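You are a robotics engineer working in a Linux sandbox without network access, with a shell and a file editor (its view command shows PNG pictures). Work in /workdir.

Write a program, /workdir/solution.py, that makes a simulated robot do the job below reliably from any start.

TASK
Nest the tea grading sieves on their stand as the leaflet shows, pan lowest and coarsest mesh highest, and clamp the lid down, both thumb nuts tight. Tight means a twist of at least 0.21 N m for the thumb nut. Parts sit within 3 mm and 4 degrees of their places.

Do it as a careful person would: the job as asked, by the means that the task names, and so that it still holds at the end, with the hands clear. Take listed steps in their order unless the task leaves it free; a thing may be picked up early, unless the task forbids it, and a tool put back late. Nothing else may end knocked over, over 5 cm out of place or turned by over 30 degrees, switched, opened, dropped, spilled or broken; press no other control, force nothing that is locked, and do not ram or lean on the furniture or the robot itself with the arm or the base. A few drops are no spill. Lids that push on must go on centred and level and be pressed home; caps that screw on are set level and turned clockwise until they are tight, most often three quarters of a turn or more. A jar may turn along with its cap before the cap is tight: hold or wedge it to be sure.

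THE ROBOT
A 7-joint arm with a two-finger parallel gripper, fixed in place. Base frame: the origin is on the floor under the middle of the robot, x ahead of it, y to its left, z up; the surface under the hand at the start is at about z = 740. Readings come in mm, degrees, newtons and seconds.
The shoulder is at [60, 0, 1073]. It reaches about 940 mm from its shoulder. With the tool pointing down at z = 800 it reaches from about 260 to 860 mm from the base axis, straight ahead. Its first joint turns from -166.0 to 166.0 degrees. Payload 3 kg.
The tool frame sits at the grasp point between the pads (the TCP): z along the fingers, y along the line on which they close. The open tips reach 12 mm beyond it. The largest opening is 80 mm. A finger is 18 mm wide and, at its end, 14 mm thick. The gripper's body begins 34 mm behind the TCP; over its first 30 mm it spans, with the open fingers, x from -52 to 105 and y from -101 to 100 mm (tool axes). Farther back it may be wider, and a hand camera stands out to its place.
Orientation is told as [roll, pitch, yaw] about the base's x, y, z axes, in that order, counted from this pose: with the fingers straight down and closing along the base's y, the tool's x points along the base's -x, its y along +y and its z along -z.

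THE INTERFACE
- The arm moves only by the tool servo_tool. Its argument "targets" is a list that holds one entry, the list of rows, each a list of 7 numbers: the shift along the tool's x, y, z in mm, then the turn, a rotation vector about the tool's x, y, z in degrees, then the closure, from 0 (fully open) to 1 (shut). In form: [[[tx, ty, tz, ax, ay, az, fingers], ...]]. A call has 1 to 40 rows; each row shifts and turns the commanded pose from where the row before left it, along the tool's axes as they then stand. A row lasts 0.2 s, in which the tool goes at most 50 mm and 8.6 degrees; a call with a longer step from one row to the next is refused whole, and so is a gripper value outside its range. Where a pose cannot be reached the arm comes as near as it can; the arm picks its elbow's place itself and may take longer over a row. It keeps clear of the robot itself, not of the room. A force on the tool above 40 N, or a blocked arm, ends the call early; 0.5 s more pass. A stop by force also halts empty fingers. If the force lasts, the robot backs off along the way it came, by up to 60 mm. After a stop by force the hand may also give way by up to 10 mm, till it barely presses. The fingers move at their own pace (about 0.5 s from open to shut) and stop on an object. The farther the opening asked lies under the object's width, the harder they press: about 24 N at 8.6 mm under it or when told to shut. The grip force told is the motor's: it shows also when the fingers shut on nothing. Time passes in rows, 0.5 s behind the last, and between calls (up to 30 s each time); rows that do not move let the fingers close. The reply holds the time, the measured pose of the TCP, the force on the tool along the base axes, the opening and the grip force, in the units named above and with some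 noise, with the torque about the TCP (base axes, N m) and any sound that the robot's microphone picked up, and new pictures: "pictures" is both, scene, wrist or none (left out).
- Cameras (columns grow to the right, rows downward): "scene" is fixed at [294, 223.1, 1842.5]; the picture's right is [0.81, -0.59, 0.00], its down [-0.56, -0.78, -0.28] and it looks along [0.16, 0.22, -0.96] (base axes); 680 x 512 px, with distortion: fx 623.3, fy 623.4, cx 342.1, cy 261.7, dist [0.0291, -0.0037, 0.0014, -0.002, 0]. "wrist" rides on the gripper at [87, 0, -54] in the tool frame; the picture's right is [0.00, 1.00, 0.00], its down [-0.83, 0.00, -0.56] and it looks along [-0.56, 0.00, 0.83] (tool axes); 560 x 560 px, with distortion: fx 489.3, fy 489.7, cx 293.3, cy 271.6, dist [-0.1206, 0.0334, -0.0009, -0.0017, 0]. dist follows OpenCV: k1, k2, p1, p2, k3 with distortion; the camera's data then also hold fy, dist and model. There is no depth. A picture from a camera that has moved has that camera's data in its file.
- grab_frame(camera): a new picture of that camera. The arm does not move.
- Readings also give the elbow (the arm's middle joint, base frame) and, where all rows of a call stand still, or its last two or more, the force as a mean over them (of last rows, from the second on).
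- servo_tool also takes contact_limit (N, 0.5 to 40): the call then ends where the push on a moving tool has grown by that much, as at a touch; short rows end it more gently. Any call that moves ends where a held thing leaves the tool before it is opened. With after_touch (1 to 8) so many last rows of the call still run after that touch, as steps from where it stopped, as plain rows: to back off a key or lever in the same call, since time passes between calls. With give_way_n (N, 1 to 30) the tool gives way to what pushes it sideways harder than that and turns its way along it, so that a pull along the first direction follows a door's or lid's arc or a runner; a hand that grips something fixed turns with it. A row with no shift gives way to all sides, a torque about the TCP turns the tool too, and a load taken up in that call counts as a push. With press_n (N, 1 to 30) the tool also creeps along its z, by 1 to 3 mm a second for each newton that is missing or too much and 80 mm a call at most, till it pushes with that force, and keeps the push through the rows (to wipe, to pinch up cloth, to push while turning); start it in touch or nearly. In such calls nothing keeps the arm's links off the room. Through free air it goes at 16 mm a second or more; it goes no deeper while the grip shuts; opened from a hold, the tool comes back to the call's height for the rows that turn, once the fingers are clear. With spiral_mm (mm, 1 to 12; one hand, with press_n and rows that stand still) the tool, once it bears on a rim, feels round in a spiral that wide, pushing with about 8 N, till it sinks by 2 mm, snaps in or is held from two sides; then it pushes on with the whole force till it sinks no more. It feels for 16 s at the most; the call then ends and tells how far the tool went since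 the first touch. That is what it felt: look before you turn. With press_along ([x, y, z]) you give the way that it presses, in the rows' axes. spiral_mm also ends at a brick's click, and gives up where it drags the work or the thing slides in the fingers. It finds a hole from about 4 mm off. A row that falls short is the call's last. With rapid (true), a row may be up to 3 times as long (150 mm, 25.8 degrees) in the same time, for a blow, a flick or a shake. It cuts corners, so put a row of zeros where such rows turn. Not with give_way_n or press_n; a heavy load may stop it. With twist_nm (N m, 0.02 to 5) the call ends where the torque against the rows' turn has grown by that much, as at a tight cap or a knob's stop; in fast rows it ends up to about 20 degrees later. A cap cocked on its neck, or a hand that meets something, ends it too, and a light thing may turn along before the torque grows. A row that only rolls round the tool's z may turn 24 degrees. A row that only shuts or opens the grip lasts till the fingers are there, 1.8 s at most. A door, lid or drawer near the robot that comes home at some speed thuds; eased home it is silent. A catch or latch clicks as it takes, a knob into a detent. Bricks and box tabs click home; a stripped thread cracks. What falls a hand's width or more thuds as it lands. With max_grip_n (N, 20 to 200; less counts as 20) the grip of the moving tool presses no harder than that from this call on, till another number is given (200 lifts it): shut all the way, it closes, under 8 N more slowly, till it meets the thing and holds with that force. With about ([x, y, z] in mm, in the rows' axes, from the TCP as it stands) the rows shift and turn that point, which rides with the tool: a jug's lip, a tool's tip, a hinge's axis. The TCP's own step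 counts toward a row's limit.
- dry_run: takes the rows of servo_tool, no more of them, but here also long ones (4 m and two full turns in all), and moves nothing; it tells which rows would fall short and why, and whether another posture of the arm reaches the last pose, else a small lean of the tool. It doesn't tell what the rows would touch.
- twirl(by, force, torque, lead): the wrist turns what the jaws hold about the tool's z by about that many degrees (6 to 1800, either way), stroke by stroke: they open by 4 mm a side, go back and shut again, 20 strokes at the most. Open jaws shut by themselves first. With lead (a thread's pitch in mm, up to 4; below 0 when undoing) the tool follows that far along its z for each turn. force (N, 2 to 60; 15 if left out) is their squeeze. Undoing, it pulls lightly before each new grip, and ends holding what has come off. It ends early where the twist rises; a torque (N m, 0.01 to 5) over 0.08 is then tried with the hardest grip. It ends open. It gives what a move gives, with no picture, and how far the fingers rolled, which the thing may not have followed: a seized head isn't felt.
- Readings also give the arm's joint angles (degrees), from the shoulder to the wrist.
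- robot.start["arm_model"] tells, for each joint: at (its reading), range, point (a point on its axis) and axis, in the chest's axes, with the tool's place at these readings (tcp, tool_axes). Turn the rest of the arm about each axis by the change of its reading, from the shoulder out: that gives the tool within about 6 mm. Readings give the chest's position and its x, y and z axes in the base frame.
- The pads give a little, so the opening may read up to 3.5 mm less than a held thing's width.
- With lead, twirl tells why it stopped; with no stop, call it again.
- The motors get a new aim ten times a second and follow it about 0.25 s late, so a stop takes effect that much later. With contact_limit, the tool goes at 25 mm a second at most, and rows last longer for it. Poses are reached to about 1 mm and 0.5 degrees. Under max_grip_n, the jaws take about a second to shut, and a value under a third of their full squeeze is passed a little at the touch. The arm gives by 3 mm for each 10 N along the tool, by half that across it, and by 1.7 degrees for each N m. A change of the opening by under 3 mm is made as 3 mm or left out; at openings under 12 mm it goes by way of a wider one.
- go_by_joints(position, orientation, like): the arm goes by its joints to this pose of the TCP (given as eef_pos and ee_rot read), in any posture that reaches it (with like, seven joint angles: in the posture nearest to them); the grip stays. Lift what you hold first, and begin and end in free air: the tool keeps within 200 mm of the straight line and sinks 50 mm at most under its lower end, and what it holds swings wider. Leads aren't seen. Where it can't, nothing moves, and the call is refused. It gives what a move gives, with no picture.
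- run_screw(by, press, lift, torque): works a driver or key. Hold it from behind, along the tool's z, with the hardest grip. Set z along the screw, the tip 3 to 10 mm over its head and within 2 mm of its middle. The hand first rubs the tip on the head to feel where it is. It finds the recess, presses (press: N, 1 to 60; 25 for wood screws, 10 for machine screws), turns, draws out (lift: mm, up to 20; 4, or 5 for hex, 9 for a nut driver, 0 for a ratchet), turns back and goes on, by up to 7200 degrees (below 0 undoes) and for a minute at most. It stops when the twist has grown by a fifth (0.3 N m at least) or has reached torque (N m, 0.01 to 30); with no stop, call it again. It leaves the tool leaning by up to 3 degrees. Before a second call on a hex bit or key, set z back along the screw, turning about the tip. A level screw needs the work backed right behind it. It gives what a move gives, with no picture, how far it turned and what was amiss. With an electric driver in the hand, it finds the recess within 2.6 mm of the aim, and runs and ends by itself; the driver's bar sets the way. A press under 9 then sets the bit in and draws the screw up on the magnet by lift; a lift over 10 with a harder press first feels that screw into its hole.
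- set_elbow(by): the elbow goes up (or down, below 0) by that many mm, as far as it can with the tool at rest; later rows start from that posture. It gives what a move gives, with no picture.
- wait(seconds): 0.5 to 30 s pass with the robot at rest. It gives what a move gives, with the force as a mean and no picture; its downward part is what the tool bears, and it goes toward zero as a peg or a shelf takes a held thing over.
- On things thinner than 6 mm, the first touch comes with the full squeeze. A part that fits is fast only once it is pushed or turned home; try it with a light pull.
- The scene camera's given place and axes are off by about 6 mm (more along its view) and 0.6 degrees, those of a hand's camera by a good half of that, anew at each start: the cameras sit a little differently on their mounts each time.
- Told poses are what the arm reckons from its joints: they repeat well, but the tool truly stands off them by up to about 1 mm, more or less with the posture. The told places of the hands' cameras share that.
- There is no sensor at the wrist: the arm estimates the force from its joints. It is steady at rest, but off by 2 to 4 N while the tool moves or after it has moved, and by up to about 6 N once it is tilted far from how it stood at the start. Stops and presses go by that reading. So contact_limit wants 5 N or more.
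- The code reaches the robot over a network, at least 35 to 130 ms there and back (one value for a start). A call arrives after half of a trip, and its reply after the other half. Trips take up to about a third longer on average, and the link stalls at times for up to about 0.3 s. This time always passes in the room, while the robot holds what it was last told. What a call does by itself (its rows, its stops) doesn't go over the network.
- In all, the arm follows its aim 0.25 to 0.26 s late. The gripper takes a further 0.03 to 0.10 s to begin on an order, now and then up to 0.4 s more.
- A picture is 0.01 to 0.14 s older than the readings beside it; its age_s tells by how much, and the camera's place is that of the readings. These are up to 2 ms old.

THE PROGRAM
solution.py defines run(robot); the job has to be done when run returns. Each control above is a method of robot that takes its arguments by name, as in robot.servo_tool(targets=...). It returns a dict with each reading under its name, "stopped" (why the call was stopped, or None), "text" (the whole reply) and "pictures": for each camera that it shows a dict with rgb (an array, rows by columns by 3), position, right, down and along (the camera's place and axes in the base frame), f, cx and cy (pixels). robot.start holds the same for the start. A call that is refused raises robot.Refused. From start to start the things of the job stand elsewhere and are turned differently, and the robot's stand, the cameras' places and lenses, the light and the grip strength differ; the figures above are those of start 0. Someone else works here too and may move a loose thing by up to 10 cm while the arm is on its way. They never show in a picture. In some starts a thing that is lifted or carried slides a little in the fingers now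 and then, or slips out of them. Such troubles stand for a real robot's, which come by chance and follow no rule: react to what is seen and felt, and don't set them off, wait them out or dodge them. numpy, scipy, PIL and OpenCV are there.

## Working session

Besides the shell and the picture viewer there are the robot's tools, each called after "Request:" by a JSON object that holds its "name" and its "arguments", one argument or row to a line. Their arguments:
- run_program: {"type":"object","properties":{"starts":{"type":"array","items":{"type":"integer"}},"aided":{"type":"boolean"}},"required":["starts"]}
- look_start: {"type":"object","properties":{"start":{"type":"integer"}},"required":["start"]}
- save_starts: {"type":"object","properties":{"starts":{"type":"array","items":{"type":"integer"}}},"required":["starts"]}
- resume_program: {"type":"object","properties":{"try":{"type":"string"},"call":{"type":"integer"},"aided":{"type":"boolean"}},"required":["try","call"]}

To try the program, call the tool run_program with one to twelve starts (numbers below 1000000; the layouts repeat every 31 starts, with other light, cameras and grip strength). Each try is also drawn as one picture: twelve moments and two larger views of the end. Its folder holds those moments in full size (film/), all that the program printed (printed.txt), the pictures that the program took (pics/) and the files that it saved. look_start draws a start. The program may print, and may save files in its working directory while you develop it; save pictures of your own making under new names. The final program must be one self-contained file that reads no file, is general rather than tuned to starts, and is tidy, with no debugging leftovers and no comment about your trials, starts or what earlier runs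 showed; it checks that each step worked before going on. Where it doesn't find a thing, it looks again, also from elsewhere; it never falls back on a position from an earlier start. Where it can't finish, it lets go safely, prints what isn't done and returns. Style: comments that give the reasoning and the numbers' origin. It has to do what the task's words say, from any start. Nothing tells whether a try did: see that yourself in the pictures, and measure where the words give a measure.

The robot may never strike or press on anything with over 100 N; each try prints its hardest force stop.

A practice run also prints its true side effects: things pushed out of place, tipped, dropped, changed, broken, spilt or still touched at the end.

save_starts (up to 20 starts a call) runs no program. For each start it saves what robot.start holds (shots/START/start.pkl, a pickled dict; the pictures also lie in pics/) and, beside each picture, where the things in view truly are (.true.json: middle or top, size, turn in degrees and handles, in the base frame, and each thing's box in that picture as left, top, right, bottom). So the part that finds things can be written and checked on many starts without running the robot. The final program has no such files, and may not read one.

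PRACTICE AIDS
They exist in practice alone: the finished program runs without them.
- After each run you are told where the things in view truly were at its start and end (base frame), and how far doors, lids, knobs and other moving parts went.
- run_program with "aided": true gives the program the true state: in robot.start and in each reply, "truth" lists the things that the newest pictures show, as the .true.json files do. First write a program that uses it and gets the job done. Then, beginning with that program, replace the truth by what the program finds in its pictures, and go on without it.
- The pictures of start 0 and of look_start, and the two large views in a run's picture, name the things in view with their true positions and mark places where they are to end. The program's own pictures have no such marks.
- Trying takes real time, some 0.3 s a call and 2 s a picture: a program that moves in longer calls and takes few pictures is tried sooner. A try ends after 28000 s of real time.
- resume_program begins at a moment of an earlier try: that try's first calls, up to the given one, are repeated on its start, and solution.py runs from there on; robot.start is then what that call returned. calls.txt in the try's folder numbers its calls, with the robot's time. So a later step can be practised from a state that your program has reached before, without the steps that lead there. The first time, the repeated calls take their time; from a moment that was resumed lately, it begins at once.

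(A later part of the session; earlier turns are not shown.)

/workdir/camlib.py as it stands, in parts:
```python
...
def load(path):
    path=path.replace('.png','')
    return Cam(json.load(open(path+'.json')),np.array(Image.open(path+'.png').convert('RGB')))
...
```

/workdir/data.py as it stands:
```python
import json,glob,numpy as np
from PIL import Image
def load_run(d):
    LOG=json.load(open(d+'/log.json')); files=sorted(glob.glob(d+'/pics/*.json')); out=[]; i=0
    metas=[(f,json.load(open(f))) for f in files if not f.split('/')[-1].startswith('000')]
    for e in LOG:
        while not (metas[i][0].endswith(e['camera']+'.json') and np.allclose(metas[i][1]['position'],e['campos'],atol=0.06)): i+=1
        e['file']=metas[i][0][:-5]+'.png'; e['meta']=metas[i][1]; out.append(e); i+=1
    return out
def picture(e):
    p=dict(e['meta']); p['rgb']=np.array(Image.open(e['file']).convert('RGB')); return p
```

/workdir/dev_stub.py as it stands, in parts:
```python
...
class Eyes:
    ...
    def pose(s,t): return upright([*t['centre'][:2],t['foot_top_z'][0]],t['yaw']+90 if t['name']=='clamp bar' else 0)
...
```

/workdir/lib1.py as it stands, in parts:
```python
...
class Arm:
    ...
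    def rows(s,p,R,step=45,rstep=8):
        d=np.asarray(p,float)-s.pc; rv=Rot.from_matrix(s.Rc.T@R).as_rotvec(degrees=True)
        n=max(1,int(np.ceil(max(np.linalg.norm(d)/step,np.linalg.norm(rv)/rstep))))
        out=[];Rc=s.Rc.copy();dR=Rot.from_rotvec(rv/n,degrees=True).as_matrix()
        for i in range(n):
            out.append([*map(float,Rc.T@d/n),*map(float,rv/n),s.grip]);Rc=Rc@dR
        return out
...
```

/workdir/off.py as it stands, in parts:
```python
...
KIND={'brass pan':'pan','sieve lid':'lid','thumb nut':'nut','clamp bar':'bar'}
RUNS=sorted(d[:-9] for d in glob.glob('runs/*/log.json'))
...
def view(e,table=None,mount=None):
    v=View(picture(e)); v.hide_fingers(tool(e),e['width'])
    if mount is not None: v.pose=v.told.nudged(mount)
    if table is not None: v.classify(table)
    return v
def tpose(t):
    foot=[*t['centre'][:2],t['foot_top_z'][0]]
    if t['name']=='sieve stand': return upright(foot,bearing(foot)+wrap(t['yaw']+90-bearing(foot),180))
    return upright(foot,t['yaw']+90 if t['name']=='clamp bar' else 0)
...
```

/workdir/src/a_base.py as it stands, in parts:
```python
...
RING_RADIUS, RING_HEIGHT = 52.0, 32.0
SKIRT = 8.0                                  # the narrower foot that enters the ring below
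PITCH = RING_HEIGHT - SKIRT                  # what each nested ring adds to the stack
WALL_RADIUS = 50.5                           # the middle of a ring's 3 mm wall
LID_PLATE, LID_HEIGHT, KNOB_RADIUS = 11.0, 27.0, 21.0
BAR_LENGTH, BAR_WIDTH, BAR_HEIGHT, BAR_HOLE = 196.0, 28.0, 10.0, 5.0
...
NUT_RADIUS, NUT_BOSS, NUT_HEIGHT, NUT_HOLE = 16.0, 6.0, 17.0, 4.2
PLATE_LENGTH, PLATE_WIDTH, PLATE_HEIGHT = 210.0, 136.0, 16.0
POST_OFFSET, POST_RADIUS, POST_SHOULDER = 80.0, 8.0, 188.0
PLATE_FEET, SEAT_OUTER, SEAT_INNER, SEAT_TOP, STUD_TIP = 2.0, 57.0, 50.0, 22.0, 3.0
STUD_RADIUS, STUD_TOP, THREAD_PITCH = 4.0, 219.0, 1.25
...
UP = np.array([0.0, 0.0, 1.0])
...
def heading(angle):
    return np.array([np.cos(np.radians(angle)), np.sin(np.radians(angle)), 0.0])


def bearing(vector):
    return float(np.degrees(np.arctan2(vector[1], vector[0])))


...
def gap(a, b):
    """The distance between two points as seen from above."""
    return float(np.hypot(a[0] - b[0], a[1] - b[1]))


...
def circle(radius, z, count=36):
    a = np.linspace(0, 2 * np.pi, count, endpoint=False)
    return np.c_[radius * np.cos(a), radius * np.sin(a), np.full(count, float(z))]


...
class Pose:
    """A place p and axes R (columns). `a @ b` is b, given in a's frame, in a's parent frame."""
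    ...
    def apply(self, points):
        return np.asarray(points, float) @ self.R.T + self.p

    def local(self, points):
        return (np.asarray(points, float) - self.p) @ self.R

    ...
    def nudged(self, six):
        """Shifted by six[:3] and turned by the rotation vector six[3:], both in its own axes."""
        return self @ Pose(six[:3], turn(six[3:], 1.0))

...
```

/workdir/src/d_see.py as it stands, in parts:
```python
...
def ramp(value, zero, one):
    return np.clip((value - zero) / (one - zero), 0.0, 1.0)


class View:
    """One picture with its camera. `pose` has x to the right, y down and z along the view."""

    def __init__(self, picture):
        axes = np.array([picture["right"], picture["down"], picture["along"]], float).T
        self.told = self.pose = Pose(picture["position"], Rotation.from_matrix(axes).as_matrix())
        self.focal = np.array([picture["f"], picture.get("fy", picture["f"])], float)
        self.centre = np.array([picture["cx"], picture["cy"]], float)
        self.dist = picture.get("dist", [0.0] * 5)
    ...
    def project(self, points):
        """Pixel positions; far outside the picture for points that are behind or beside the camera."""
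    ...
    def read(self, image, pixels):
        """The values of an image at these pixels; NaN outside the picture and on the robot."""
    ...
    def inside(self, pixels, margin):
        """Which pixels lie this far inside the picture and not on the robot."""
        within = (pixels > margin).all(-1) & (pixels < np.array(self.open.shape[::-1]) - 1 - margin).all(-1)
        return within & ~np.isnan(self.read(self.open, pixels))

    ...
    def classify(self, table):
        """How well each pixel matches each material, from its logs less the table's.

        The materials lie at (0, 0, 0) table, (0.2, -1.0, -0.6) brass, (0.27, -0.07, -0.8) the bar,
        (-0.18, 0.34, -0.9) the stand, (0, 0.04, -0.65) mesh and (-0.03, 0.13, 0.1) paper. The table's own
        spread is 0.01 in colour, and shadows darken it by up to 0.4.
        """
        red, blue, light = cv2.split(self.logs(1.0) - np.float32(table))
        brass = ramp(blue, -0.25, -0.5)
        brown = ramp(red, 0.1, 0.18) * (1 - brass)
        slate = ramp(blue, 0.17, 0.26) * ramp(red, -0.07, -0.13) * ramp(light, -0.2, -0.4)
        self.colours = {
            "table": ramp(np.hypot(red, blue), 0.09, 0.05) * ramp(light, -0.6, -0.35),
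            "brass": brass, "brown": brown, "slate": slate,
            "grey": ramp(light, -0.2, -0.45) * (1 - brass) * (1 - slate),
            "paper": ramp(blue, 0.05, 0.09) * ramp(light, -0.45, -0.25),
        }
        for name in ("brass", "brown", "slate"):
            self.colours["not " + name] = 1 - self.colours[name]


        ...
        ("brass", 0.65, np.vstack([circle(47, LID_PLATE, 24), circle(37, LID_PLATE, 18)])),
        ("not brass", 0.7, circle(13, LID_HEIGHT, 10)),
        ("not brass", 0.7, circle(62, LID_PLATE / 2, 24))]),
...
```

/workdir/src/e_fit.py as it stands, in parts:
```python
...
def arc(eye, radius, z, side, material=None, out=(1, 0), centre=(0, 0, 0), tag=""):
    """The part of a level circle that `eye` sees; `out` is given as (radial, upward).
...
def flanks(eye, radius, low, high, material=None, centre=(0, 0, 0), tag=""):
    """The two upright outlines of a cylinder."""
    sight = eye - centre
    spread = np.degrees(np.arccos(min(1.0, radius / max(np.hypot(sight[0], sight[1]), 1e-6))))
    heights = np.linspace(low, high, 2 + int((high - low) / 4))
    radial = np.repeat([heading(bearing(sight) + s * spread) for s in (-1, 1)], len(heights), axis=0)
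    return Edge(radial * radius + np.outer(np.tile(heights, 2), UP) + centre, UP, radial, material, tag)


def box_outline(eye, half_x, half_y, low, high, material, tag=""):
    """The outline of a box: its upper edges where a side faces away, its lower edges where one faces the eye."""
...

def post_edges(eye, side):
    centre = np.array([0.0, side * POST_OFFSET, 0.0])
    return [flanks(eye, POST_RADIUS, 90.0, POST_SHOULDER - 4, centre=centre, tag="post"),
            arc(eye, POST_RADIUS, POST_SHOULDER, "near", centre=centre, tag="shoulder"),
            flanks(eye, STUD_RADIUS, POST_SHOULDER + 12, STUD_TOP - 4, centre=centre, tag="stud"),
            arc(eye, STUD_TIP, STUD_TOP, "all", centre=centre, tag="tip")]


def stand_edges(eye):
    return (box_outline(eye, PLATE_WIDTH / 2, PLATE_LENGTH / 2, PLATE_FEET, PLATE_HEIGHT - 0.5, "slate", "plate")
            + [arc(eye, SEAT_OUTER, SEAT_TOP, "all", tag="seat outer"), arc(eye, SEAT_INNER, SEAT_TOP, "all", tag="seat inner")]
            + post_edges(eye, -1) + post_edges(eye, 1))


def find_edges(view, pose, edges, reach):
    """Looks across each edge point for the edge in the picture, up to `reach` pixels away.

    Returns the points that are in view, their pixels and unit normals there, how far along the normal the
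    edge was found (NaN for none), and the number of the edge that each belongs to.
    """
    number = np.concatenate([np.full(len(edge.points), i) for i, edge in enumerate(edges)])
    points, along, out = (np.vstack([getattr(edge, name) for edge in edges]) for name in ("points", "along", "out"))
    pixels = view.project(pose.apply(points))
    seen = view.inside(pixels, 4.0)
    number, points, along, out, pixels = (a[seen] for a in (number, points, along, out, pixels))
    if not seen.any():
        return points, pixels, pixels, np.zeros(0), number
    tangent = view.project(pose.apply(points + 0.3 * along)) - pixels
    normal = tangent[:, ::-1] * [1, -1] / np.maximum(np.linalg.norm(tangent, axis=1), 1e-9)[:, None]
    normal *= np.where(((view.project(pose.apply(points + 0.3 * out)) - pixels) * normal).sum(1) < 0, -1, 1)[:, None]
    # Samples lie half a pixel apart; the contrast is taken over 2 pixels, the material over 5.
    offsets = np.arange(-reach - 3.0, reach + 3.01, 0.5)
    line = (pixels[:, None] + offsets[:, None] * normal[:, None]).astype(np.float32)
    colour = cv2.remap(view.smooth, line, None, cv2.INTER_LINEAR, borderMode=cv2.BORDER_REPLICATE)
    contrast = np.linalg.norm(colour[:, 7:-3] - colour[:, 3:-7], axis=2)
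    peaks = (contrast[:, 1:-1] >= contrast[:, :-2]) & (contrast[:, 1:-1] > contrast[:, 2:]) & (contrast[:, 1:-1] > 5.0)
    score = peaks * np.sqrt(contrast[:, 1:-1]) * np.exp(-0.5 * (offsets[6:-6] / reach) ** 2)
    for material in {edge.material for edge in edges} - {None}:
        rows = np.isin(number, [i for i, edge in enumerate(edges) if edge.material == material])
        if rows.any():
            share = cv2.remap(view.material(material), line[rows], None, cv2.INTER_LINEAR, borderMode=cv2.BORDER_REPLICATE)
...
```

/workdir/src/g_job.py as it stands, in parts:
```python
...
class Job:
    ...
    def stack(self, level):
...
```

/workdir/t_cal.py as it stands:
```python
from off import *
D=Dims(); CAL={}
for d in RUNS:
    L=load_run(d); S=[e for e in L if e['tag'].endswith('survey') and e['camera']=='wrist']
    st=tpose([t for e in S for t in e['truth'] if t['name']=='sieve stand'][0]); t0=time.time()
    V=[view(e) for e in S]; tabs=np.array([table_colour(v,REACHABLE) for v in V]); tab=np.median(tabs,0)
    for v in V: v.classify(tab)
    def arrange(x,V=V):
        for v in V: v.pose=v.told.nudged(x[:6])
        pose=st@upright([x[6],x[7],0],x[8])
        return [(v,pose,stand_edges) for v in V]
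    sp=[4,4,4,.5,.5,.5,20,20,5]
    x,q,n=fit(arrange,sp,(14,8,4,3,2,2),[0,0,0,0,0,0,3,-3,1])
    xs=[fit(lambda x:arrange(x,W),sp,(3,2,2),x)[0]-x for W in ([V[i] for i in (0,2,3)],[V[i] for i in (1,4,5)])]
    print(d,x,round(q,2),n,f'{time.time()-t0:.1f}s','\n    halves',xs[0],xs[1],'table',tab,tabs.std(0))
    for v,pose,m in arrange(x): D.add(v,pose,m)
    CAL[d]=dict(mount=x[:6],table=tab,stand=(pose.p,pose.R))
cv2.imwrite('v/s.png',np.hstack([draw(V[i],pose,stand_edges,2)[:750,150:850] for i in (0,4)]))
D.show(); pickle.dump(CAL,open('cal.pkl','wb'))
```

View /workdir/v/s.png

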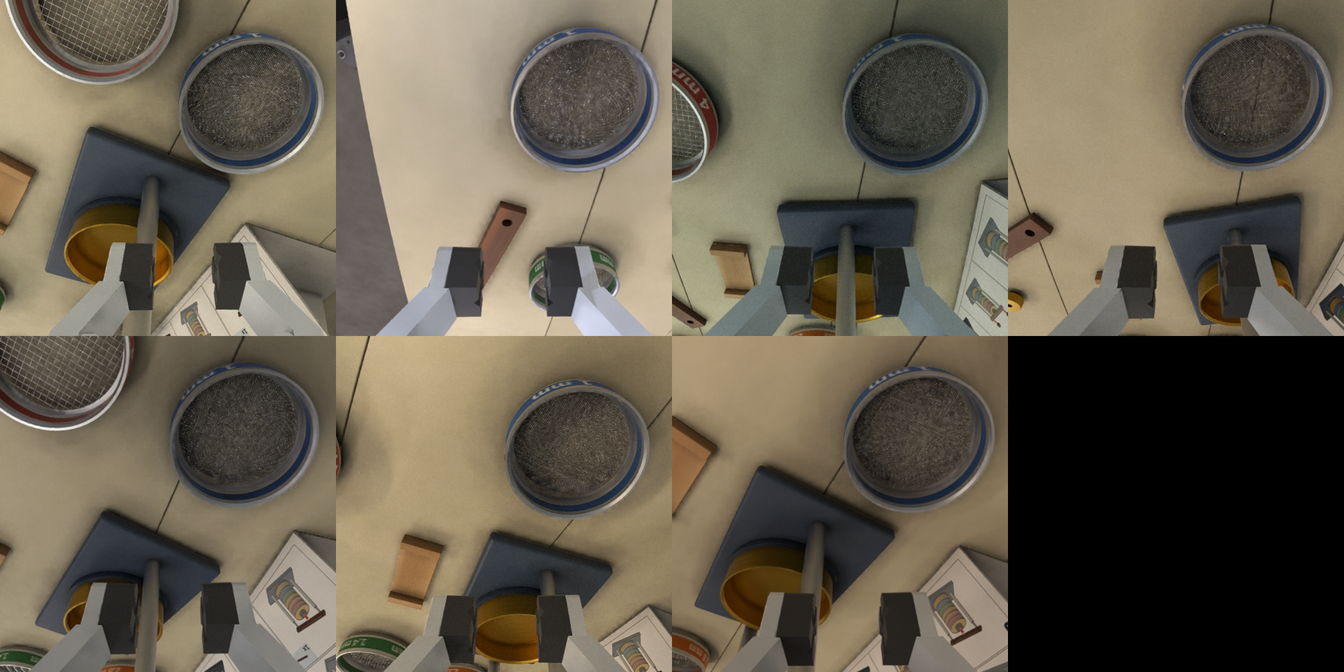

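```bash
cd /workdir && python3 - <<'E'
import re
p='src/a_base.py'; s=open(p).read()
s=s.replace('PLATE_FEET, SEAT_OUTER, SEAT_INNER, SEAT_TOP, STUD_TIP = 2.0, 57.0, 50.0, 22.0, 3.0','PLATE_FEET, SEAT_OUTER, SEAT_INNER, SEAT_TOP, STUD_TIP = 7.0, 56.0, 50.0, 25.0, 3.0')
s=s.replace('POST_SHOULDER = 80.0, 8.0, 188.0','POST_SHOULDER = 80.0, 7.5, 188.0')
open(p,'w').write(s)
E
cat > t_prof.py <<'E'
# unrolled views: the walls of a ring as seen close up
from off import *
CAL=pickle.load(open('cal.pkl','rb')); rows=[]
for d in RUNS[2:5]:
    c=CAL[d]; L=load_run(d)
    e=[e for e in L if e['part']=='red sieve' and e['tag'].endswith('stack/pick')][-1]
    v=view(e,None,c['mount']); p=tpose([t for t in e['truth'] if t['name']==e['part']][0]); eye=p.local(v.pose.p); b=bearing(eye); ims=[]
    for r,a0 in ((52,b),(49.5,b+180)):
        A=np.radians(a0+np.linspace(-70,70,420)); Z=np.linspace(36,-4,241)
        P=np.stack([r*np.cos(A)[None]+0*Z[:,None],r*np.sin(A)[None]+0*Z[:,None],Z[:,None]+0*A[None]],-1)
        im=cv2.remap(v.rgb,v.project(p.apply(P)).astype(np.float32),None,cv2.INTER_LINEAR)*1.5
        for z in range(0,36,4): im[int((36-z)*6),::6]=(0,255,0)
        ims.append(im)
    rows.append(np.hstack(ims))
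cv2.imwrite('v/s.png',np.vstack(rows)[...,::-1].clip(0,255).astype(np.uint8))
E
python3 t_cal.py && cp v/s.png v/s2.png && python3 t_prof.py
```

```text
runs/012_start40 [-2.58  3.44 -7.17  0.11 -0.02  0.13  0.9  -0.94 -0.26] 0.89 950 0.8s 
    halves [-0.2   0.18  0.11  0.01  0.06 -0.05  0.05  0.03  0.04] [ 0.13 -0.36 -0.02 -0.04 -0.03 -0.02  0.08  0.05  0.05] table [ 0.08 -0.23  5.16] [0.   0.01 0.05]
runs/013_start41 [ 0.48  2.65 -2.47 -0.23 -0.37  0.33 -0.67 -0.44 -0.08] 0.85 908 0.7s 
    halves [-0.18  0.12 -0.1   0.01  0.05 -0.09  0.02 -0.05  0.1 ] [ 0.53  0.17 -0.17  0.01 -0.13  0.21  0.15 -0.19 -0.28] table [ 0.08 -0.16  5.14] [0.   0.01 0.09]
runs/013_start42 [ 1.23  2.46 -5.69 -0.02  0.2  -0.53  0.53 -0.75 -0.03] 0.92 988 0.6s 
    halves [ 0.45 -0.33  0.18 -0.03 -0.07  0.01 -0.    0.06 -0.02] [ 0.05 -0.24 -0.15 -0.05 -0.04  0.14  0.01 -0.22 -0.18] table [ 0.01 -0.22  4.94] [0.   0.01 0.12]
runs/013_start43 [-1.87  4.96  0.16  0.21  0.27  0.27 -1.05  0.62 -0.1 ] 0.91 970 0.6s 
    halves [ 0.66 -0.41 -0.07 -0.04 -0.13  0.09 -0.13  0.08 -0.1 ] [-0.03  0.01 -0.19 -0.01 -0.01  0.05  0.06 -0.07 -0.07] table [ 0.1  -0.24  4.97] [0.   0.01 0.1 ]
runs/013_start44 [ 2.24  3.38 -1.13 -0.35  0.07  0.36 -1.1   0.59 -0.37] 0.88 900 0.7s 
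    halves [ 0.13 -0.52 -0.16 -0.07 -0.04  0.08 -0.17 -0.07 -0.13] [ 0.43 -0.11 -0.1  -0.01 -0.06  0.03  0.13  0.02  0.01] table [ 0.08 -0.21  4.96] [0.01 0.01 0.12]
runs/013_start45 [ 1.64 -2.12 -6.57  0.32  0.23  0.03  0.21 -1.92 -0.18] 0.9 1006 0.6s 
    halves [ 0.22 -0.28 -0.22 -0.02 -0.06  0.08 -0.13 -0.01 -0.1 ] [ 0.17  0.27  0.02  0.02 -0.02  0.02 -0.01 -0.02 -0.  ] table [ 0.12 -0.27  4.93] [0.   0.01 0.08]
runs/013_start46 [-0.37  0.52  1.52 -0.23  0.2   0.1  -1.31 -0.17 -0.19] 0.85 901 0.6s 
    halves [ 0.03 -0.07 -0.13 -0.02 -0.01  0.03 -0.03  0.09 -0.05] [ 1.04 -0.35  0.16 -0.05 -0.17  0.09  0.09 -0.16 -0.02] table [ 0.13 -0.26  4.88] [0.   0.01 0.1 ]
plate far x      n=  3724 found 0.97 within1 0.94 mad 0.15 bias -0.08px  dr,dz=[ 0.04 -0.34] +-[0.09 0.29]
plate near y     n=   301 found 0.96 within1 0.93 mad 0.28 bias -1.22px  dr,dz=[-0.87  0.31] +-[0.34 1.61]
plate far y      n=  2548 found 0.83 within1 0.80 mad 0.15 bias -0.05px  dr,dz=[-0.18  0.36] +-[0.15 0.39]
seat outer       n=  5935 found 0.99 within1 0.97 mad 0.16 bias -0.06px  dr,dz=[-0.11  0.41] +-[0.04 0.15]
seat inner       n=  6104 found 0.99 within1 0.60 mad 0.75 bias 0.49px  dr,dz=[ 0.18 -3.93] +-[0.06 0.21]
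post             n=  3603 found 0.99 within1 0.86 mad 0.30 bias -0.21px  dr,dz=[-0.12  0.  ] +-[0.04 1.73]
shoulder         n=   646 found 0.87 within1 0.62 mad 0.44 bias -2.07px  dr,dz=[-0.21  2.3 ] +-[0.23 0.46]
stud             n=   737 found 0.99 within1 0.83 mad 0.35 bias -0.10px  dr,dz=[-0.04 -0.  ] +-[0.07 1.73]
tip              n=  1487 found 0.82 within1 0.30 mad 1.40 bias 0.43px  dr,dz=[0.19 0.25] +-[0.1  0.23]
plate near x     n=   903 found 0.99 within1 0.93 mad 0.16 bias -0.20px  dr,dz=[0.13 1.11] +-[0.15 0.57]
```

View /workdir/v/s.png

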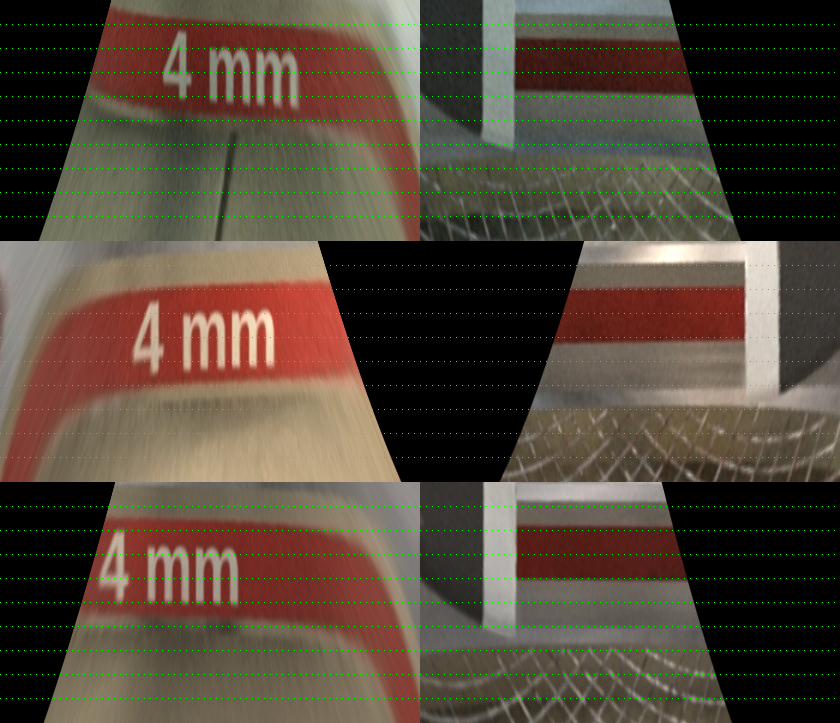

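View /workdir/v/s2.png

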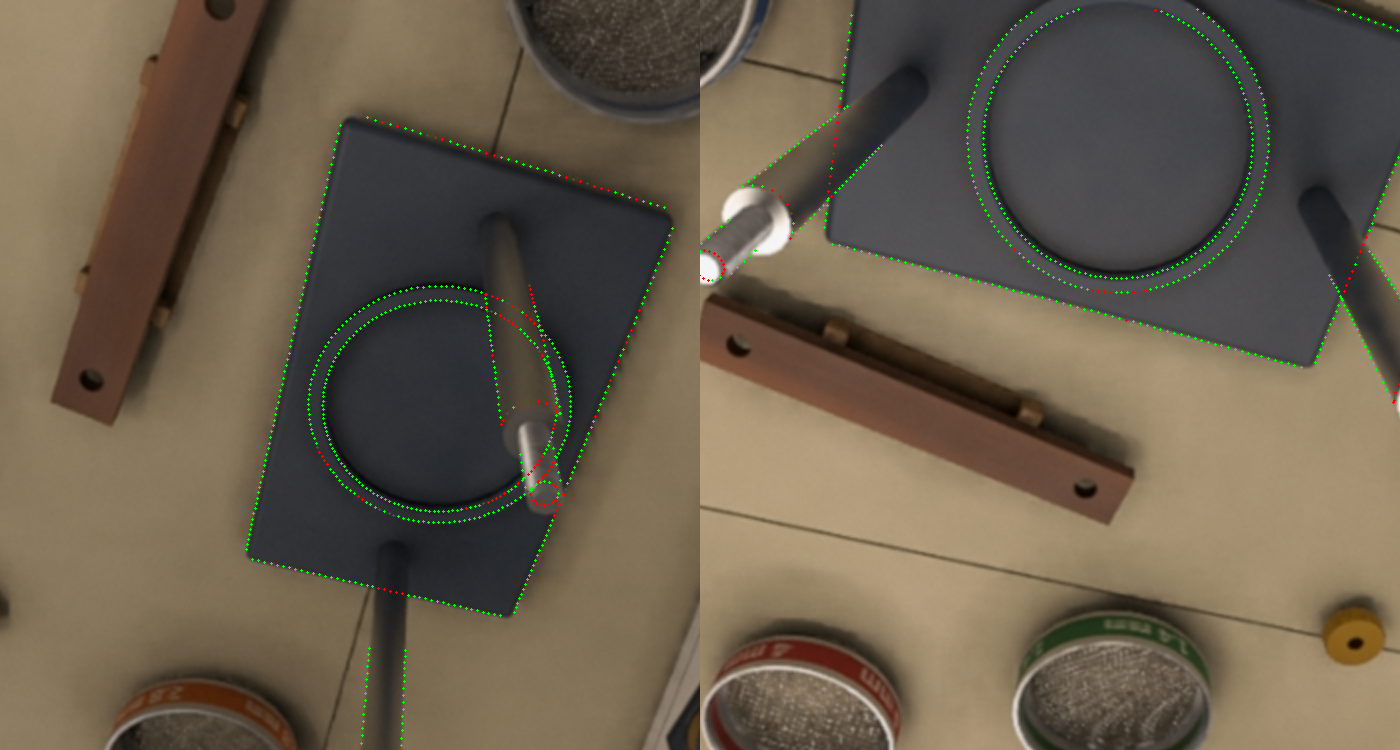

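```bash
cd /workdir && cat > t_post.py <<'E'
from off import *
CAL=pickle.load(open('cal.pkl','rb')); ims=[]
for d in RUNS[1:5]:
    c=CAL[d]; L=load_run(d); st=Pose(*c['stand'])
    S=[e for e in L if e['camera']=='wrist' and (e['tag'].endswith('survey') or e['tag'].endswith('g/stack') or e['tag'].endswith('put/in_hand') and e['part']!='nut' and e['part']!='bar')]
    C=[]
    for e in S:
        v=view(e,None,c['mount'])
        for side in (-1,1):
            top=st.apply([0,80*side,203]); px=v.project(top)
            if v.inside(px[None],60)[0]: C.append((np.linalg.norm(top-v.pose.p),len(C),v,side,px))
    for dist,_,v,side,px in sorted(C)[:8:2]:
        k=dist/32; M=np.array([[k,0,190-k*px[0]],[0,k,190-k*px[1]]]); im=cv2.warpAffine(v.rgb,M,(380,380),flags=cv2.INTER_CUBIC).clip(0,255).astype(np.uint8)
        for r,z in ((7.5,188),(4,219),(3,219)):
            for u in v.project(st.apply(circle(r,z,30)+[0,80*side,0])): cv2.circle(im,tuple(int(round(x)) for x in M@[*u,1]),1,(0,255,0),-1)
        ims.append(im)
while len(ims)%4: ims.append(ims[-1]*0)
cv2.imwrite('v/s.png',np.vstack([np.hstack(ims[i:i+4]) for i in range(0,min(12,len(ims)),4)])[...,::-1])
E
python3 t_post.py
```

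```text
(no output)
```

View /workdir/v/s.png

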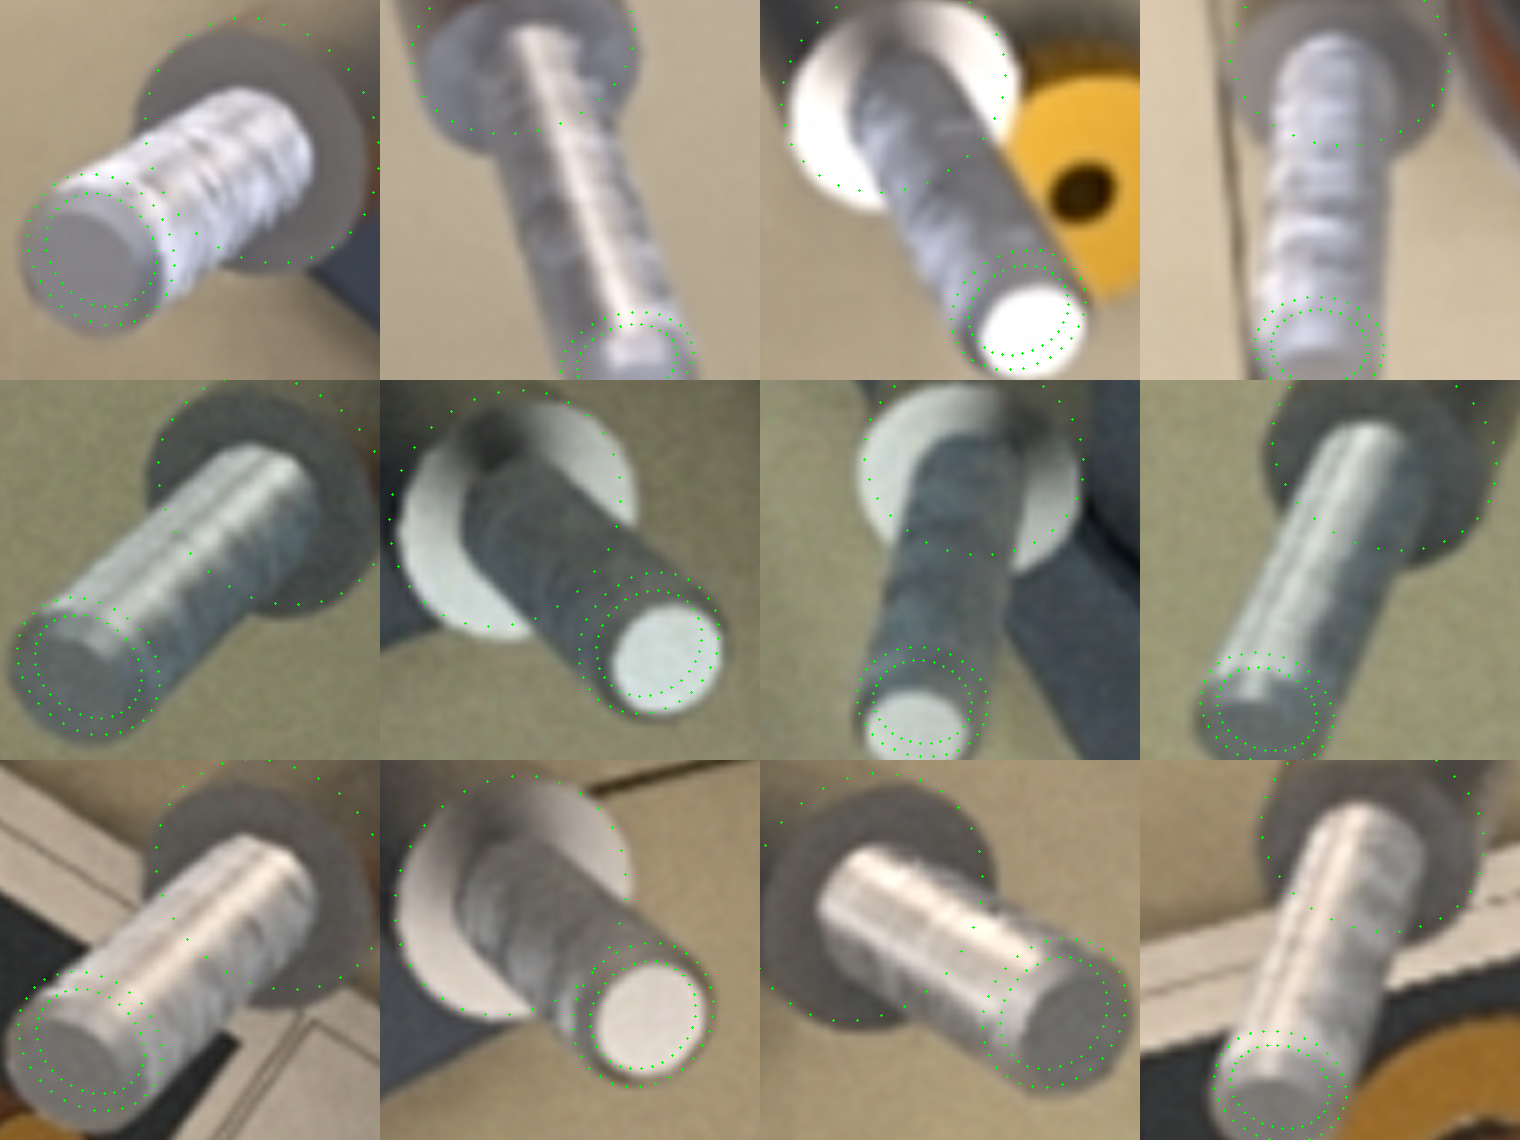

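```bash
cd /workdir && python3 - <<'E'
p='src/e_fit.py'; s=open(p).read()
a=s.index('def post_edges'); b=s.index('def find_edges')
s=s[:a]+'''def post_edges(eye, side):
    centre = np.array([0.0, side * POST_OFFSET, 0.0])
    return [flanks(eye, POST_RADIUS, 90.0, POST_SHOULDER - 4, centre=centre, tag="post"),
            arc(eye, POST_RADIUS, POST_SHOULDER, "near", centre=centre, tag="shoulder"),
            flanks(eye, STUD_RADIUS, POST_SHOULDER + 12, STUD_TOP - 4, centre=centre, tag="stud"),
            arc(eye, STUD_TIP, STUD_TOP, "near", centre=centre, tag="tip")]


def stand_edges(eye):
    return (box_outline(eye, PLATE_WIDTH / 2, PLATE_LENGTH / 2, PLATE_FEET, PLATE_HEIGHT - 0.5, "slate", "plate")
            + [arc(eye, SEAT_OUTER, SEAT_TOP, "all", tag="seat outer")]
            + post_edges(eye, -1) + post_edges(eye, 1))


def sieve_edges(eye, band):
    rim = (RING_INSIDE, RING_HEIGHT)
    return [arc(eye, RING_RADIUS, OUTER_BAND[0], "near", band, (0, -1), tag="band foot"),
            arc(eye, RING_RADIUS, OUTER_BAND[1], "near", band, (0, 1), tag="band top"),
            arc(eye, RING_INSIDE, INNER_BAND[0], rim, band, (0, -1), tag="inner foot"),
            arc(eye, RING_INSIDE, INNER_BAND[1], rim, band, (0, 1), tag="inner top"),
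            arc(eye, RING_RADIUS, RING_HEIGHT, "far", tag="rim far"),
            arc(eye, RING_INSIDE, RING_HEIGHT, "near", tag="rim inner")]


def pan_edges(eye):
    return [arc(eye, RING_RADIUS, RING_HEIGHT, "far", "brass", tag="pan far"),
            arc(eye, RING_RADIUS, SKIRT, "near", "brass", tag="pan foot"),
            flanks(eye, RING_RADIUS, SKIRT + 2, RING_HEIGHT - 2, "brass", tag="pan flank"),
            arc(eye, RING_RADIUS, RING_HEIGHT, "near", tag="pan outer"),
            arc(eye, RING_INSIDE, RING_HEIGHT, "near", tag="pan inner")]


def lid_edges(eye):
    return [arc(eye, RING_RADIUS, LID_PLATE, "far", "brass", tag="lid far"),
            arc(eye, RING_RADIUS, SKIRT, "near", "brass", tag="lid near"),
            arc(eye, KNOB_RADIUS, LID_HEIGHT, "far", "not brass", tag="knob far"),
            arc(eye, KNOB_RADIUS, LID_PLATE, "near", "not brass", tag="knob foot"),
            arc(eye, KNOB_RADIUS, LID_HEIGHT, "near", tag="knob top")]


def bar_edges(eye):
    return (box_outline(eye, BAR_WIDTH / 2, BAR_LENGTH / 2, 0.0, BAR_HEIGHT, "brown", "bar")
            + [arc(eye, BAR_HOLE, BAR_HEIGHT, "all", centre=np.array([0, side * POST_OFFSET, 0]), tag="bar hole")
               for side in (-1, 1)])


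def nut_edges(eye):
    return [arc(eye, NUT_RADIUS, NUT_HEIGHT, "far", "brass", tag="nut far"),
            arc(eye, NUT_RADIUS, NUT_BOSS, "near", "brass", tag="nut foot"),
            flanks(eye, NUT_RADIUS, NUT_BOSS + 1, NUT_HEIGHT - 1, "brass", tag="nut flank"),
            arc(eye, NUT_HOLE, NUT_HEIGHT, "all", tag="nut hole")]


def edges_of(name):
    """The function from the eye's place to the edges of the part of this name."""
    if name.endswith("sieve"):
        return lambda eye: sieve_edges(eye, name.split()[0])
    return {"pan": pan_edges, "lid": lid_edges, "bar": bar_edges, "nut": nut_edges}[name]


'''+s[b:]
s=s.replace('''    heights = np.linspace(low, high, 2 + int((high - low) / 4))
''','''    heights = np.linspace(low, high, 2 + int((high - low) / 4) if spread > 20.0 else 0)
''').replace('''    radial = np.repeat([heading(bearing(sight) + s * spread) for s in (-1, 1)], len(heights), axis=0)
''','''    radial = np.repeat([heading(bearing(sight) + s * spread) for s in (-1, 1)], len(heights), axis=0)
''')
open(p,'w').write(s)
p='src/a_base.py'; s=open(p).read()
s=s.replace('''WALL_RADIUS =''','''RING_INSIDE, OUTER_BAND, INNER_BAND = 49.5, (11.5, 27.5), (19.5, 28.0)
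WALL_RADIUS =''').replace('25.0, 3.0','25.0, 2.8')
open(p,'w').write(s)
p='src/d_see.py'; s=open(p).read()
s=s.replace('''        for name in ("brass", "brown", "slate"):
''','''        for name, (hue, least) in BANDS.items():
            along, across = red * np.cos(np.radians(hue)) + blue * np.sin(np.radians(hue)), blue * np.cos(np.radians(hue)) - red * np.sin(np.radians(hue))
            self.colours[name] = ramp(along - np.abs(across), least, least + 0.25)
        for name in ("brass", "brown", "slate"):
''').replace('''class View:''','''BANDS = {"blue": (122.0, 0.15), "green": (-152.0, 0.03), "yellow": (-75.0, 0.1), "orange": (-38.0, 0.05), "red": (4.0, 0.05)}


class View:''')
open(p,'w').write(s)
E
cat > bundle.py <<'E'
from off import *
import scipy.sparse as sp
from scipy.sparse.linalg import spsolve
CAL=pickle.load(open('cal.pkl','rb'))
GAMMA=float(sys.argv[1]) if len(sys.argv)>1 else 1
OBS=[]; OBJ=[]; MOUNT={d:np.array(CAL[d]['mount']) for d in RUNS}; DIM={}
def lean(v,mats):
    v.colours={k:v.colours[k].astype(np.float16) for k in mats}; v.material=lambda n,v=v:v.colours[n].astype(np.float32)
    v.rgb=v.rgb.astype(np.uint8); v.smooth=None
for d in RUNS:
    c=CAL[d]; L=load_run(d); OBJ.append(dict(pose=Pose(*c['stand']),x=np.zeros(6),sp=[9,9,.2,.01,.01,3],model=stand_edges,name='stand')); stand=OBJ[-1]; last=None
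    for e in L:
        if e['camera']!='wrist': continue
        tag=e['tag']; use=[]
        if tag.endswith('survey'): use.append((stand,['slate']))
        elif tag.endswith(('pick','in_hand','look_at','g/stack','fit_bar')):
            T=[t for t in e['truth'] if KIND.get(t['name'],t['name'])==e['part']]
            if not T: continue
            t=min(T,key=lambda t:gap(t['centre'],e['p'])); hand=tag.endswith('in_hand')
            if t['tilt']>2 or gap(t['centre'],e['p'])>170: continue
            mats=[e['part'].split()[0]] if 'sieve' in e['part'] else ['brown'] if e['part']=='bar' else ['brass','not brass']
            if last is not None and not hand and last['t']==t: o=last
            else:
                o=dict(pose=tpose(t),x=np.zeros(6),sp=[1,1,.8 if hand else .3,*[1 if hand else .05]*2,1 if e['part']=='bar' else .01],model=edges_of(e['part']),t=t,name=e['part']); OBJ.append(o)
            last=None if hand else o; use.append((o,mats))
        if not use: continue
        v=view(e,c['table']); lean(v,sum((m for _,m in use),[]))
        for o,_ in use: OBS.append((d,v,o,e))
print(len(OBS),'views',len(OBJ),'objects')
def shifted(o,eye):
    E=[]
    for e in o['model'](eye):
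        if not len(e.points): continue
        e.rad=np.array(e.out) if abs(e.along[0,2])>.5 else np.cross(e.along,UP)
        dr,dz=DIM.setdefault(e.tag,np.zeros(2)); e.points=e.points+dr*e.rad+dz*UP; E.append(e)
    return E
bias=0
for it,reach in enumerate((7,7,5,4,3,3,3)):
    rows=[]; 
    for d,v,o,e in OBS:
        v.pose=v.told.nudged(MOUNT[d]); pose=o['pose'].nudged(o['x']); v.smooth=cv2.GaussianBlur(255*(v.rgb.astype(np.float32)/255)**GAMMA,(0,0),.7)
        E=shifted(o,pose.local(v.pose.p)); P,px,n,f,num=find_edges(v,pose,E,reach)
        if not len(P): v.smooth=None; continue
        rad=np.vstack([e_.rad for e_ in E])[v.inside(v.project(pose.apply(np.vstack([e_.points for e_ in E]))),4.0)]
        def sl(q): return ((q-px)*n).sum(1)/.02
        Jo=np.stack([sl(v.project(pose.nudged(.02*s).apply(P))) for s in np.eye(6)],1)
        Jd=np.stack([sl(v.project(pose.apply(P+.02*s))) for s in (rad,UP)],1)
        W=pose.apply(P); Jm=[]
        for s in np.eye(6): v.pose=v.told.nudged(MOUNT[d]+.02*s); Jm.append(sl(v.project(W)))
        g=np.log(v.smooth.mean(2)+1)/GAMMA; q=px+np.nan_to_num(f)[:,None]*n
        B=np.nan_to_num(np.clip(v.read(g,q-2.5*n)-v.read(g,q+2.5*n),-1.5,1.5)); v.smooth=None
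        rows.append((d,o,np.array([E[i].tag for i in num]),np.stack(Jm,1),Jo,Jd,B,f,e))
    tags=sorted(DIM); ix={id(o):i for i,o in enumerate(OBJ)}; n0=6*len(RUNS); n1=n0+6*len(OBJ); N=n1+2*len(tags)+1
    R_,C_,V_,F,TG=[],[],[],[],[]; r=0
    for d,o,tg,Jm,Jo,Jd,B,f,e in rows:
        k=len(f); ti=np.array([tags.index(t) for t in tg])
        C_.append(np.c_[np.tile(6*RUNS.index(d)+np.arange(6),(k,1)),np.tile(n0+6*ix[id(o)]+np.arange(6),(k,1)),n1+2*ti,n1+2*ti+1,np.full(k,N-1)]); V_.append(np.c_[Jm,Jo,Jd,B]); R_.append(np.repeat(r+np.arange(k),15)); r+=k; F.append(f-bias*B); TG.append(tg)
    J=sp.csr_matrix((np.vstack(V_).ravel(),(np.concatenate(R_),np.vstack(C_).ravel())),shape=(r,N)); F=np.concatenate(F); TG=np.concatenate(TG); ok=~np.isnan(F); F0=np.nan_to_num(F)
    x=np.r_[np.concatenate([MOUNT[d] for d in RUNS]),np.concatenate([o['x'] for o in OBJ]),np.concatenate([DIM[t] for t in tags]),bias]
    S=np.r_[np.tile([4,4,4,.5,.5,.5],len(RUNS)),np.concatenate([o['sp'] for o in OBJ]),np.concatenate([[1.,.1 if t=='tip' else 1.] for t in tags]),1]; dx=np.zeros(N)
    for sc in np.geomspace(reach,max(.8,reach/4),4):
        w=ok/(1+((F0-J@dx)/sc)**2)**2/2**2; H=(J.T@sp.diags(w)@J+sp.diags(S**-2.)).tocsc(); dx=spsolve(H,J.T@(w*F0)-x/S**2)
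    x=x+dx; res=F-J@dx; bias=x[-1]
    for i,d in enumerate(RUNS): MOUNT[d]=x[6*i:6*i+6]
    for i,o in enumerate(OBJ): o['x']=x[n0+6*i:n0+6*i+6]
    for i,t in enumerate(tags): DIM[t]=x[n1+2*i:n1+2*i+2]
    print(it,'found',ok.mean().round(3),'mad',np.nanmedian(abs(res)).round(3),'within1',(abs(res)<1).mean().round(3),'bias',round(bias,2),flush=True)
for d in RUNS: print(d,MOUNT[d],CAL[d]['mount'])
for t in tags:
    m=TG==t; print(f'{t:14s} n={m.sum():6d} found {ok[m].mean():.2f} within1 {(abs(res[m])<1).mean():.2f} mad {np.nanmedian(abs(res[m])):.2f}',DIM[t])
for k in ('stand','pan','sieve','lid','bar','nut'):
    for hand in (0,1):
        X=np.array([o['x'] for o in OBJ if k in o['name'] and (o['sp'][3]==1)==hand])
        if len(X): print(k,hand,len(X),'mean',X.mean(0),'sd',X.std(0))
for d,o in zip(RUNS,[o for o in OBJ if o['name']=='stand']): p=o['pose'].nudged(o['x']); CAL[d].update(mount=MOUNT[d],stand=(p.p,p.R))
pickle.dump(CAL,open(f'cal{GAMMA}.pkl','wb'))
E
(time python3 bundle.py 1) 2>&1 | tail -75
```

```text
508 views 302 objects
0 found 0.876 mad 0.426 within1 0.621 bias 0.65
1 found 0.926 mad 0.338 within1 0.706 bias 0.31
2 found 0.928 mad 0.291 within1 0.754 bias 0.11
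3 found 0.931 mad 0.282 within1 0.777 bias 0.1
4 found 0.924 mad 0.269 within1 0.791 bias 0.12
5 found 0.923 mad 0.267 within1 0.793 bias 0.13
6 found 0.924 mad 0.267 within1 0.794 bias 0.13
runs/012_start40 [-2.43  1.96 -4.82  0.12 -0.02  0.06] [-2.58  3.44 -7.17  0.11 -0.02  0.13]
runs/013_start41 [ 0.29  0.87 -0.15 -0.25 -0.31  0.26] [ 0.48  2.65 -2.47 -0.23 -0.37  0.33]
runs/013_start42 [ 1.03  0.47 -3.32 -0.09  0.25 -0.58] [ 1.23  2.46 -5.69 -0.02  0.2  -0.53]
runs/013_start43 [-1.8   3.6   2.64  0.26  0.25  0.31] [-1.87  4.96  0.16  0.21  0.27  0.27]
runs/013_start44 [ 2.53  1.07  1.47 -0.46  0.02  0.38] [ 2.24  3.38 -1.13 -0.35  0.07  0.36]
runs/013_start45 [ 1.77 -3.87 -4.16  0.3   0.21  0.02] [ 1.64 -2.12 -6.57  0.32  0.23  0.03]
runs/013_start46 [-0.3  -1.06  3.77 -0.26  0.21  0.03] [-0.37  0.52  1.52 -0.23  0.2   0.1 ]
band foot      n=  7827 found 0.90 within1 0.77 mad 0.32 [0.13 0.33]
band top       n=  7081 found 0.93 within1 0.78 mad 0.36 [0.06 0.29]
bar far x      n=  6295 found 0.84 within1 0.78 mad 0.22 [-0.01 -0.11]
bar far y      n=   308 found 0.93 within1 0.91 mad 0.22 [-0.19 -0.15]
bar hole       n=  2132 found 0.94 within1 0.80 mad 0.33 [0.27 0.02]
bar near x     n=   756 found 0.82 within1 0.65 mad 0.24 [0.43 0.92]
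bar near y     n=   322 found 0.85 within1 0.79 mad 0.23 [-0.05  0.57]
inner foot     n= 10939 found 0.93 within1 0.91 mad 0.16 [-0.98 -1.91]
inner top      n= 10284 found 0.90 within1 0.81 mad 0.19 [-0.95 -1.58]
knob far       n=  1277 found 0.83 within1 0.83 mad 0.17 [-0.25 -0.29]
knob foot      n=   909 found 0.67 within1 0.65 mad 0.22 [0.06 0.78]
knob top       n=   842 found 0.98 within1 0.80 mad 0.42 [-0.24 -0.23]
lid far        n=  3600 found 0.93 within1 0.90 mad 0.20 [-0.28 -0.18]
lid near       n=  1344 found 0.94 within1 0.81 mad 0.40 [-0.44  0.22]
nut far        n=  1743 found 0.97 within1 0.89 mad 0.24 [-0.78  0.15]
nut flank      n=   400 found 0.99 within1 0.79 mad 0.44 [-0.12  0.  ]
nut foot       n=  1328 found 0.90 within1 0.66 mad 0.54 [-0.66  0.59]
nut hole       n=  1580 found 0.96 within1 0.95 mad 0.17 [0.13 0.36]
pan far        n=  2424 found 1.00 within1 0.83 mad 0.28 [-0.14  0.53]
pan flank      n=   392 found 0.90 within1 0.61 mad 0.64 [-0.43 -0.  ]
pan foot       n=  1525 found 0.67 within1 0.64 mad 0.21 [-0.21  0.8 ]
pan inner      n=  1347 found 0.93 within1 0.85 mad 0.26 [2.29 0.78]
pan outer      n=  1326 found 0.93 within1 0.86 mad 0.26 [-0.21  0.78]
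plate far x    n=  3755 found 0.97 within1 0.94 mad 0.18 [-0.02 -2.72]
plate far y    n=  2549 found 0.83 within1 0.80 mad 0.17 [-0.31 -1.9 ]
plate near x   n=   871 found 0.99 within1 0.92 mad 0.14 [ 0.19 -1.44]
plate near y   n=   301 found 0.97 within1 0.94 mad 0.29 [-0.42  0.07]
post           n=  3604 found 0.99 within1 0.86 mad 0.30 [-0.11  0.  ]
rim far        n= 12273 found 0.95 within1 0.56 mad 0.76 [-1.62 -3.94]
rim inner      n=  6988 found 0.94 within1 0.69 mad 0.43 [ 0.04 -1.37]
seat outer     n=  5941 found 0.99 within1 0.97 mad 0.18 [-0.18 -2.17]
shoulder       n=   646 found 0.98 within1 0.86 mad 0.31 [-0.02 -0.04]
stud           n=   739 found 1.00 within1 0.85 mad 0.38 [-0.04  0.  ]
tip            n=   618 found 0.96 within1 0.80 mad 0.34 [0.03 0.04]
stand 0 7 mean [ 0.04  0.01 -0.03  0.    0.    0.03] sd [0.02 0.02 0.13 0.   0.   0.04]
pan 0 15 mean [-0.34 -0.03  0.01 -0.    0.   -0.  ] sd [0.69 0.86 0.16 0.01 0.   0.  ]
pan 1 12 mean [-0.25  0.05  0.09  0.09  0.17  0.  ] sd [0.67 0.65 0.17 0.28 0.31 0.  ]
sieve 0 77 mean [-0.28 -0.25 -0.03  0.   -0.    0.  ] sd [0.88 0.85 0.15 0.01 0.01 0.  ]
sieve 1 68 mean [-0.44 -0.1   0.15 -0.28 -0.19 -0.  ] sd [0.66 0.58 0.33 0.52 0.66 0.  ]
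lid 0 14 mean [-0.27 -0.34 -0.01  0.    0.    0.  ] sd [0.88 0.83 0.09 0.01 0.   0.  ]
lid 1 14 mean [-0.14 -0.55  0.05  0.19  0.   -0.  ] sd [0.7  0.71 0.34 0.1  0.18 0.  ]
bar 0 21 mean [-0.05 -0.28 -0.01  0.   -0.   -0.  ] sd [0.69 0.71 0.11 0.01 0.   0.26]
bar 1 27 mean [ 0.08 -0.02  0.06 -0.05  0.01 -0.08] sd [0.66 0.78 0.24 0.26 0.08 0.34]
nut 0 16 mean [-0.35  0.13  0.02 -0.    0.    0.  ] sd [0.71 0.82 0.1  0.   0.   0.  ]
nut 1 31 mean [-0.1   0.01 -0.06  0.07 -0.11  0.  ] sd [0.66 0.56 0.29 0.2  0.23 0.  ]

real	1m6.758s
user	1m2.030s
sys	0m3.990s
```

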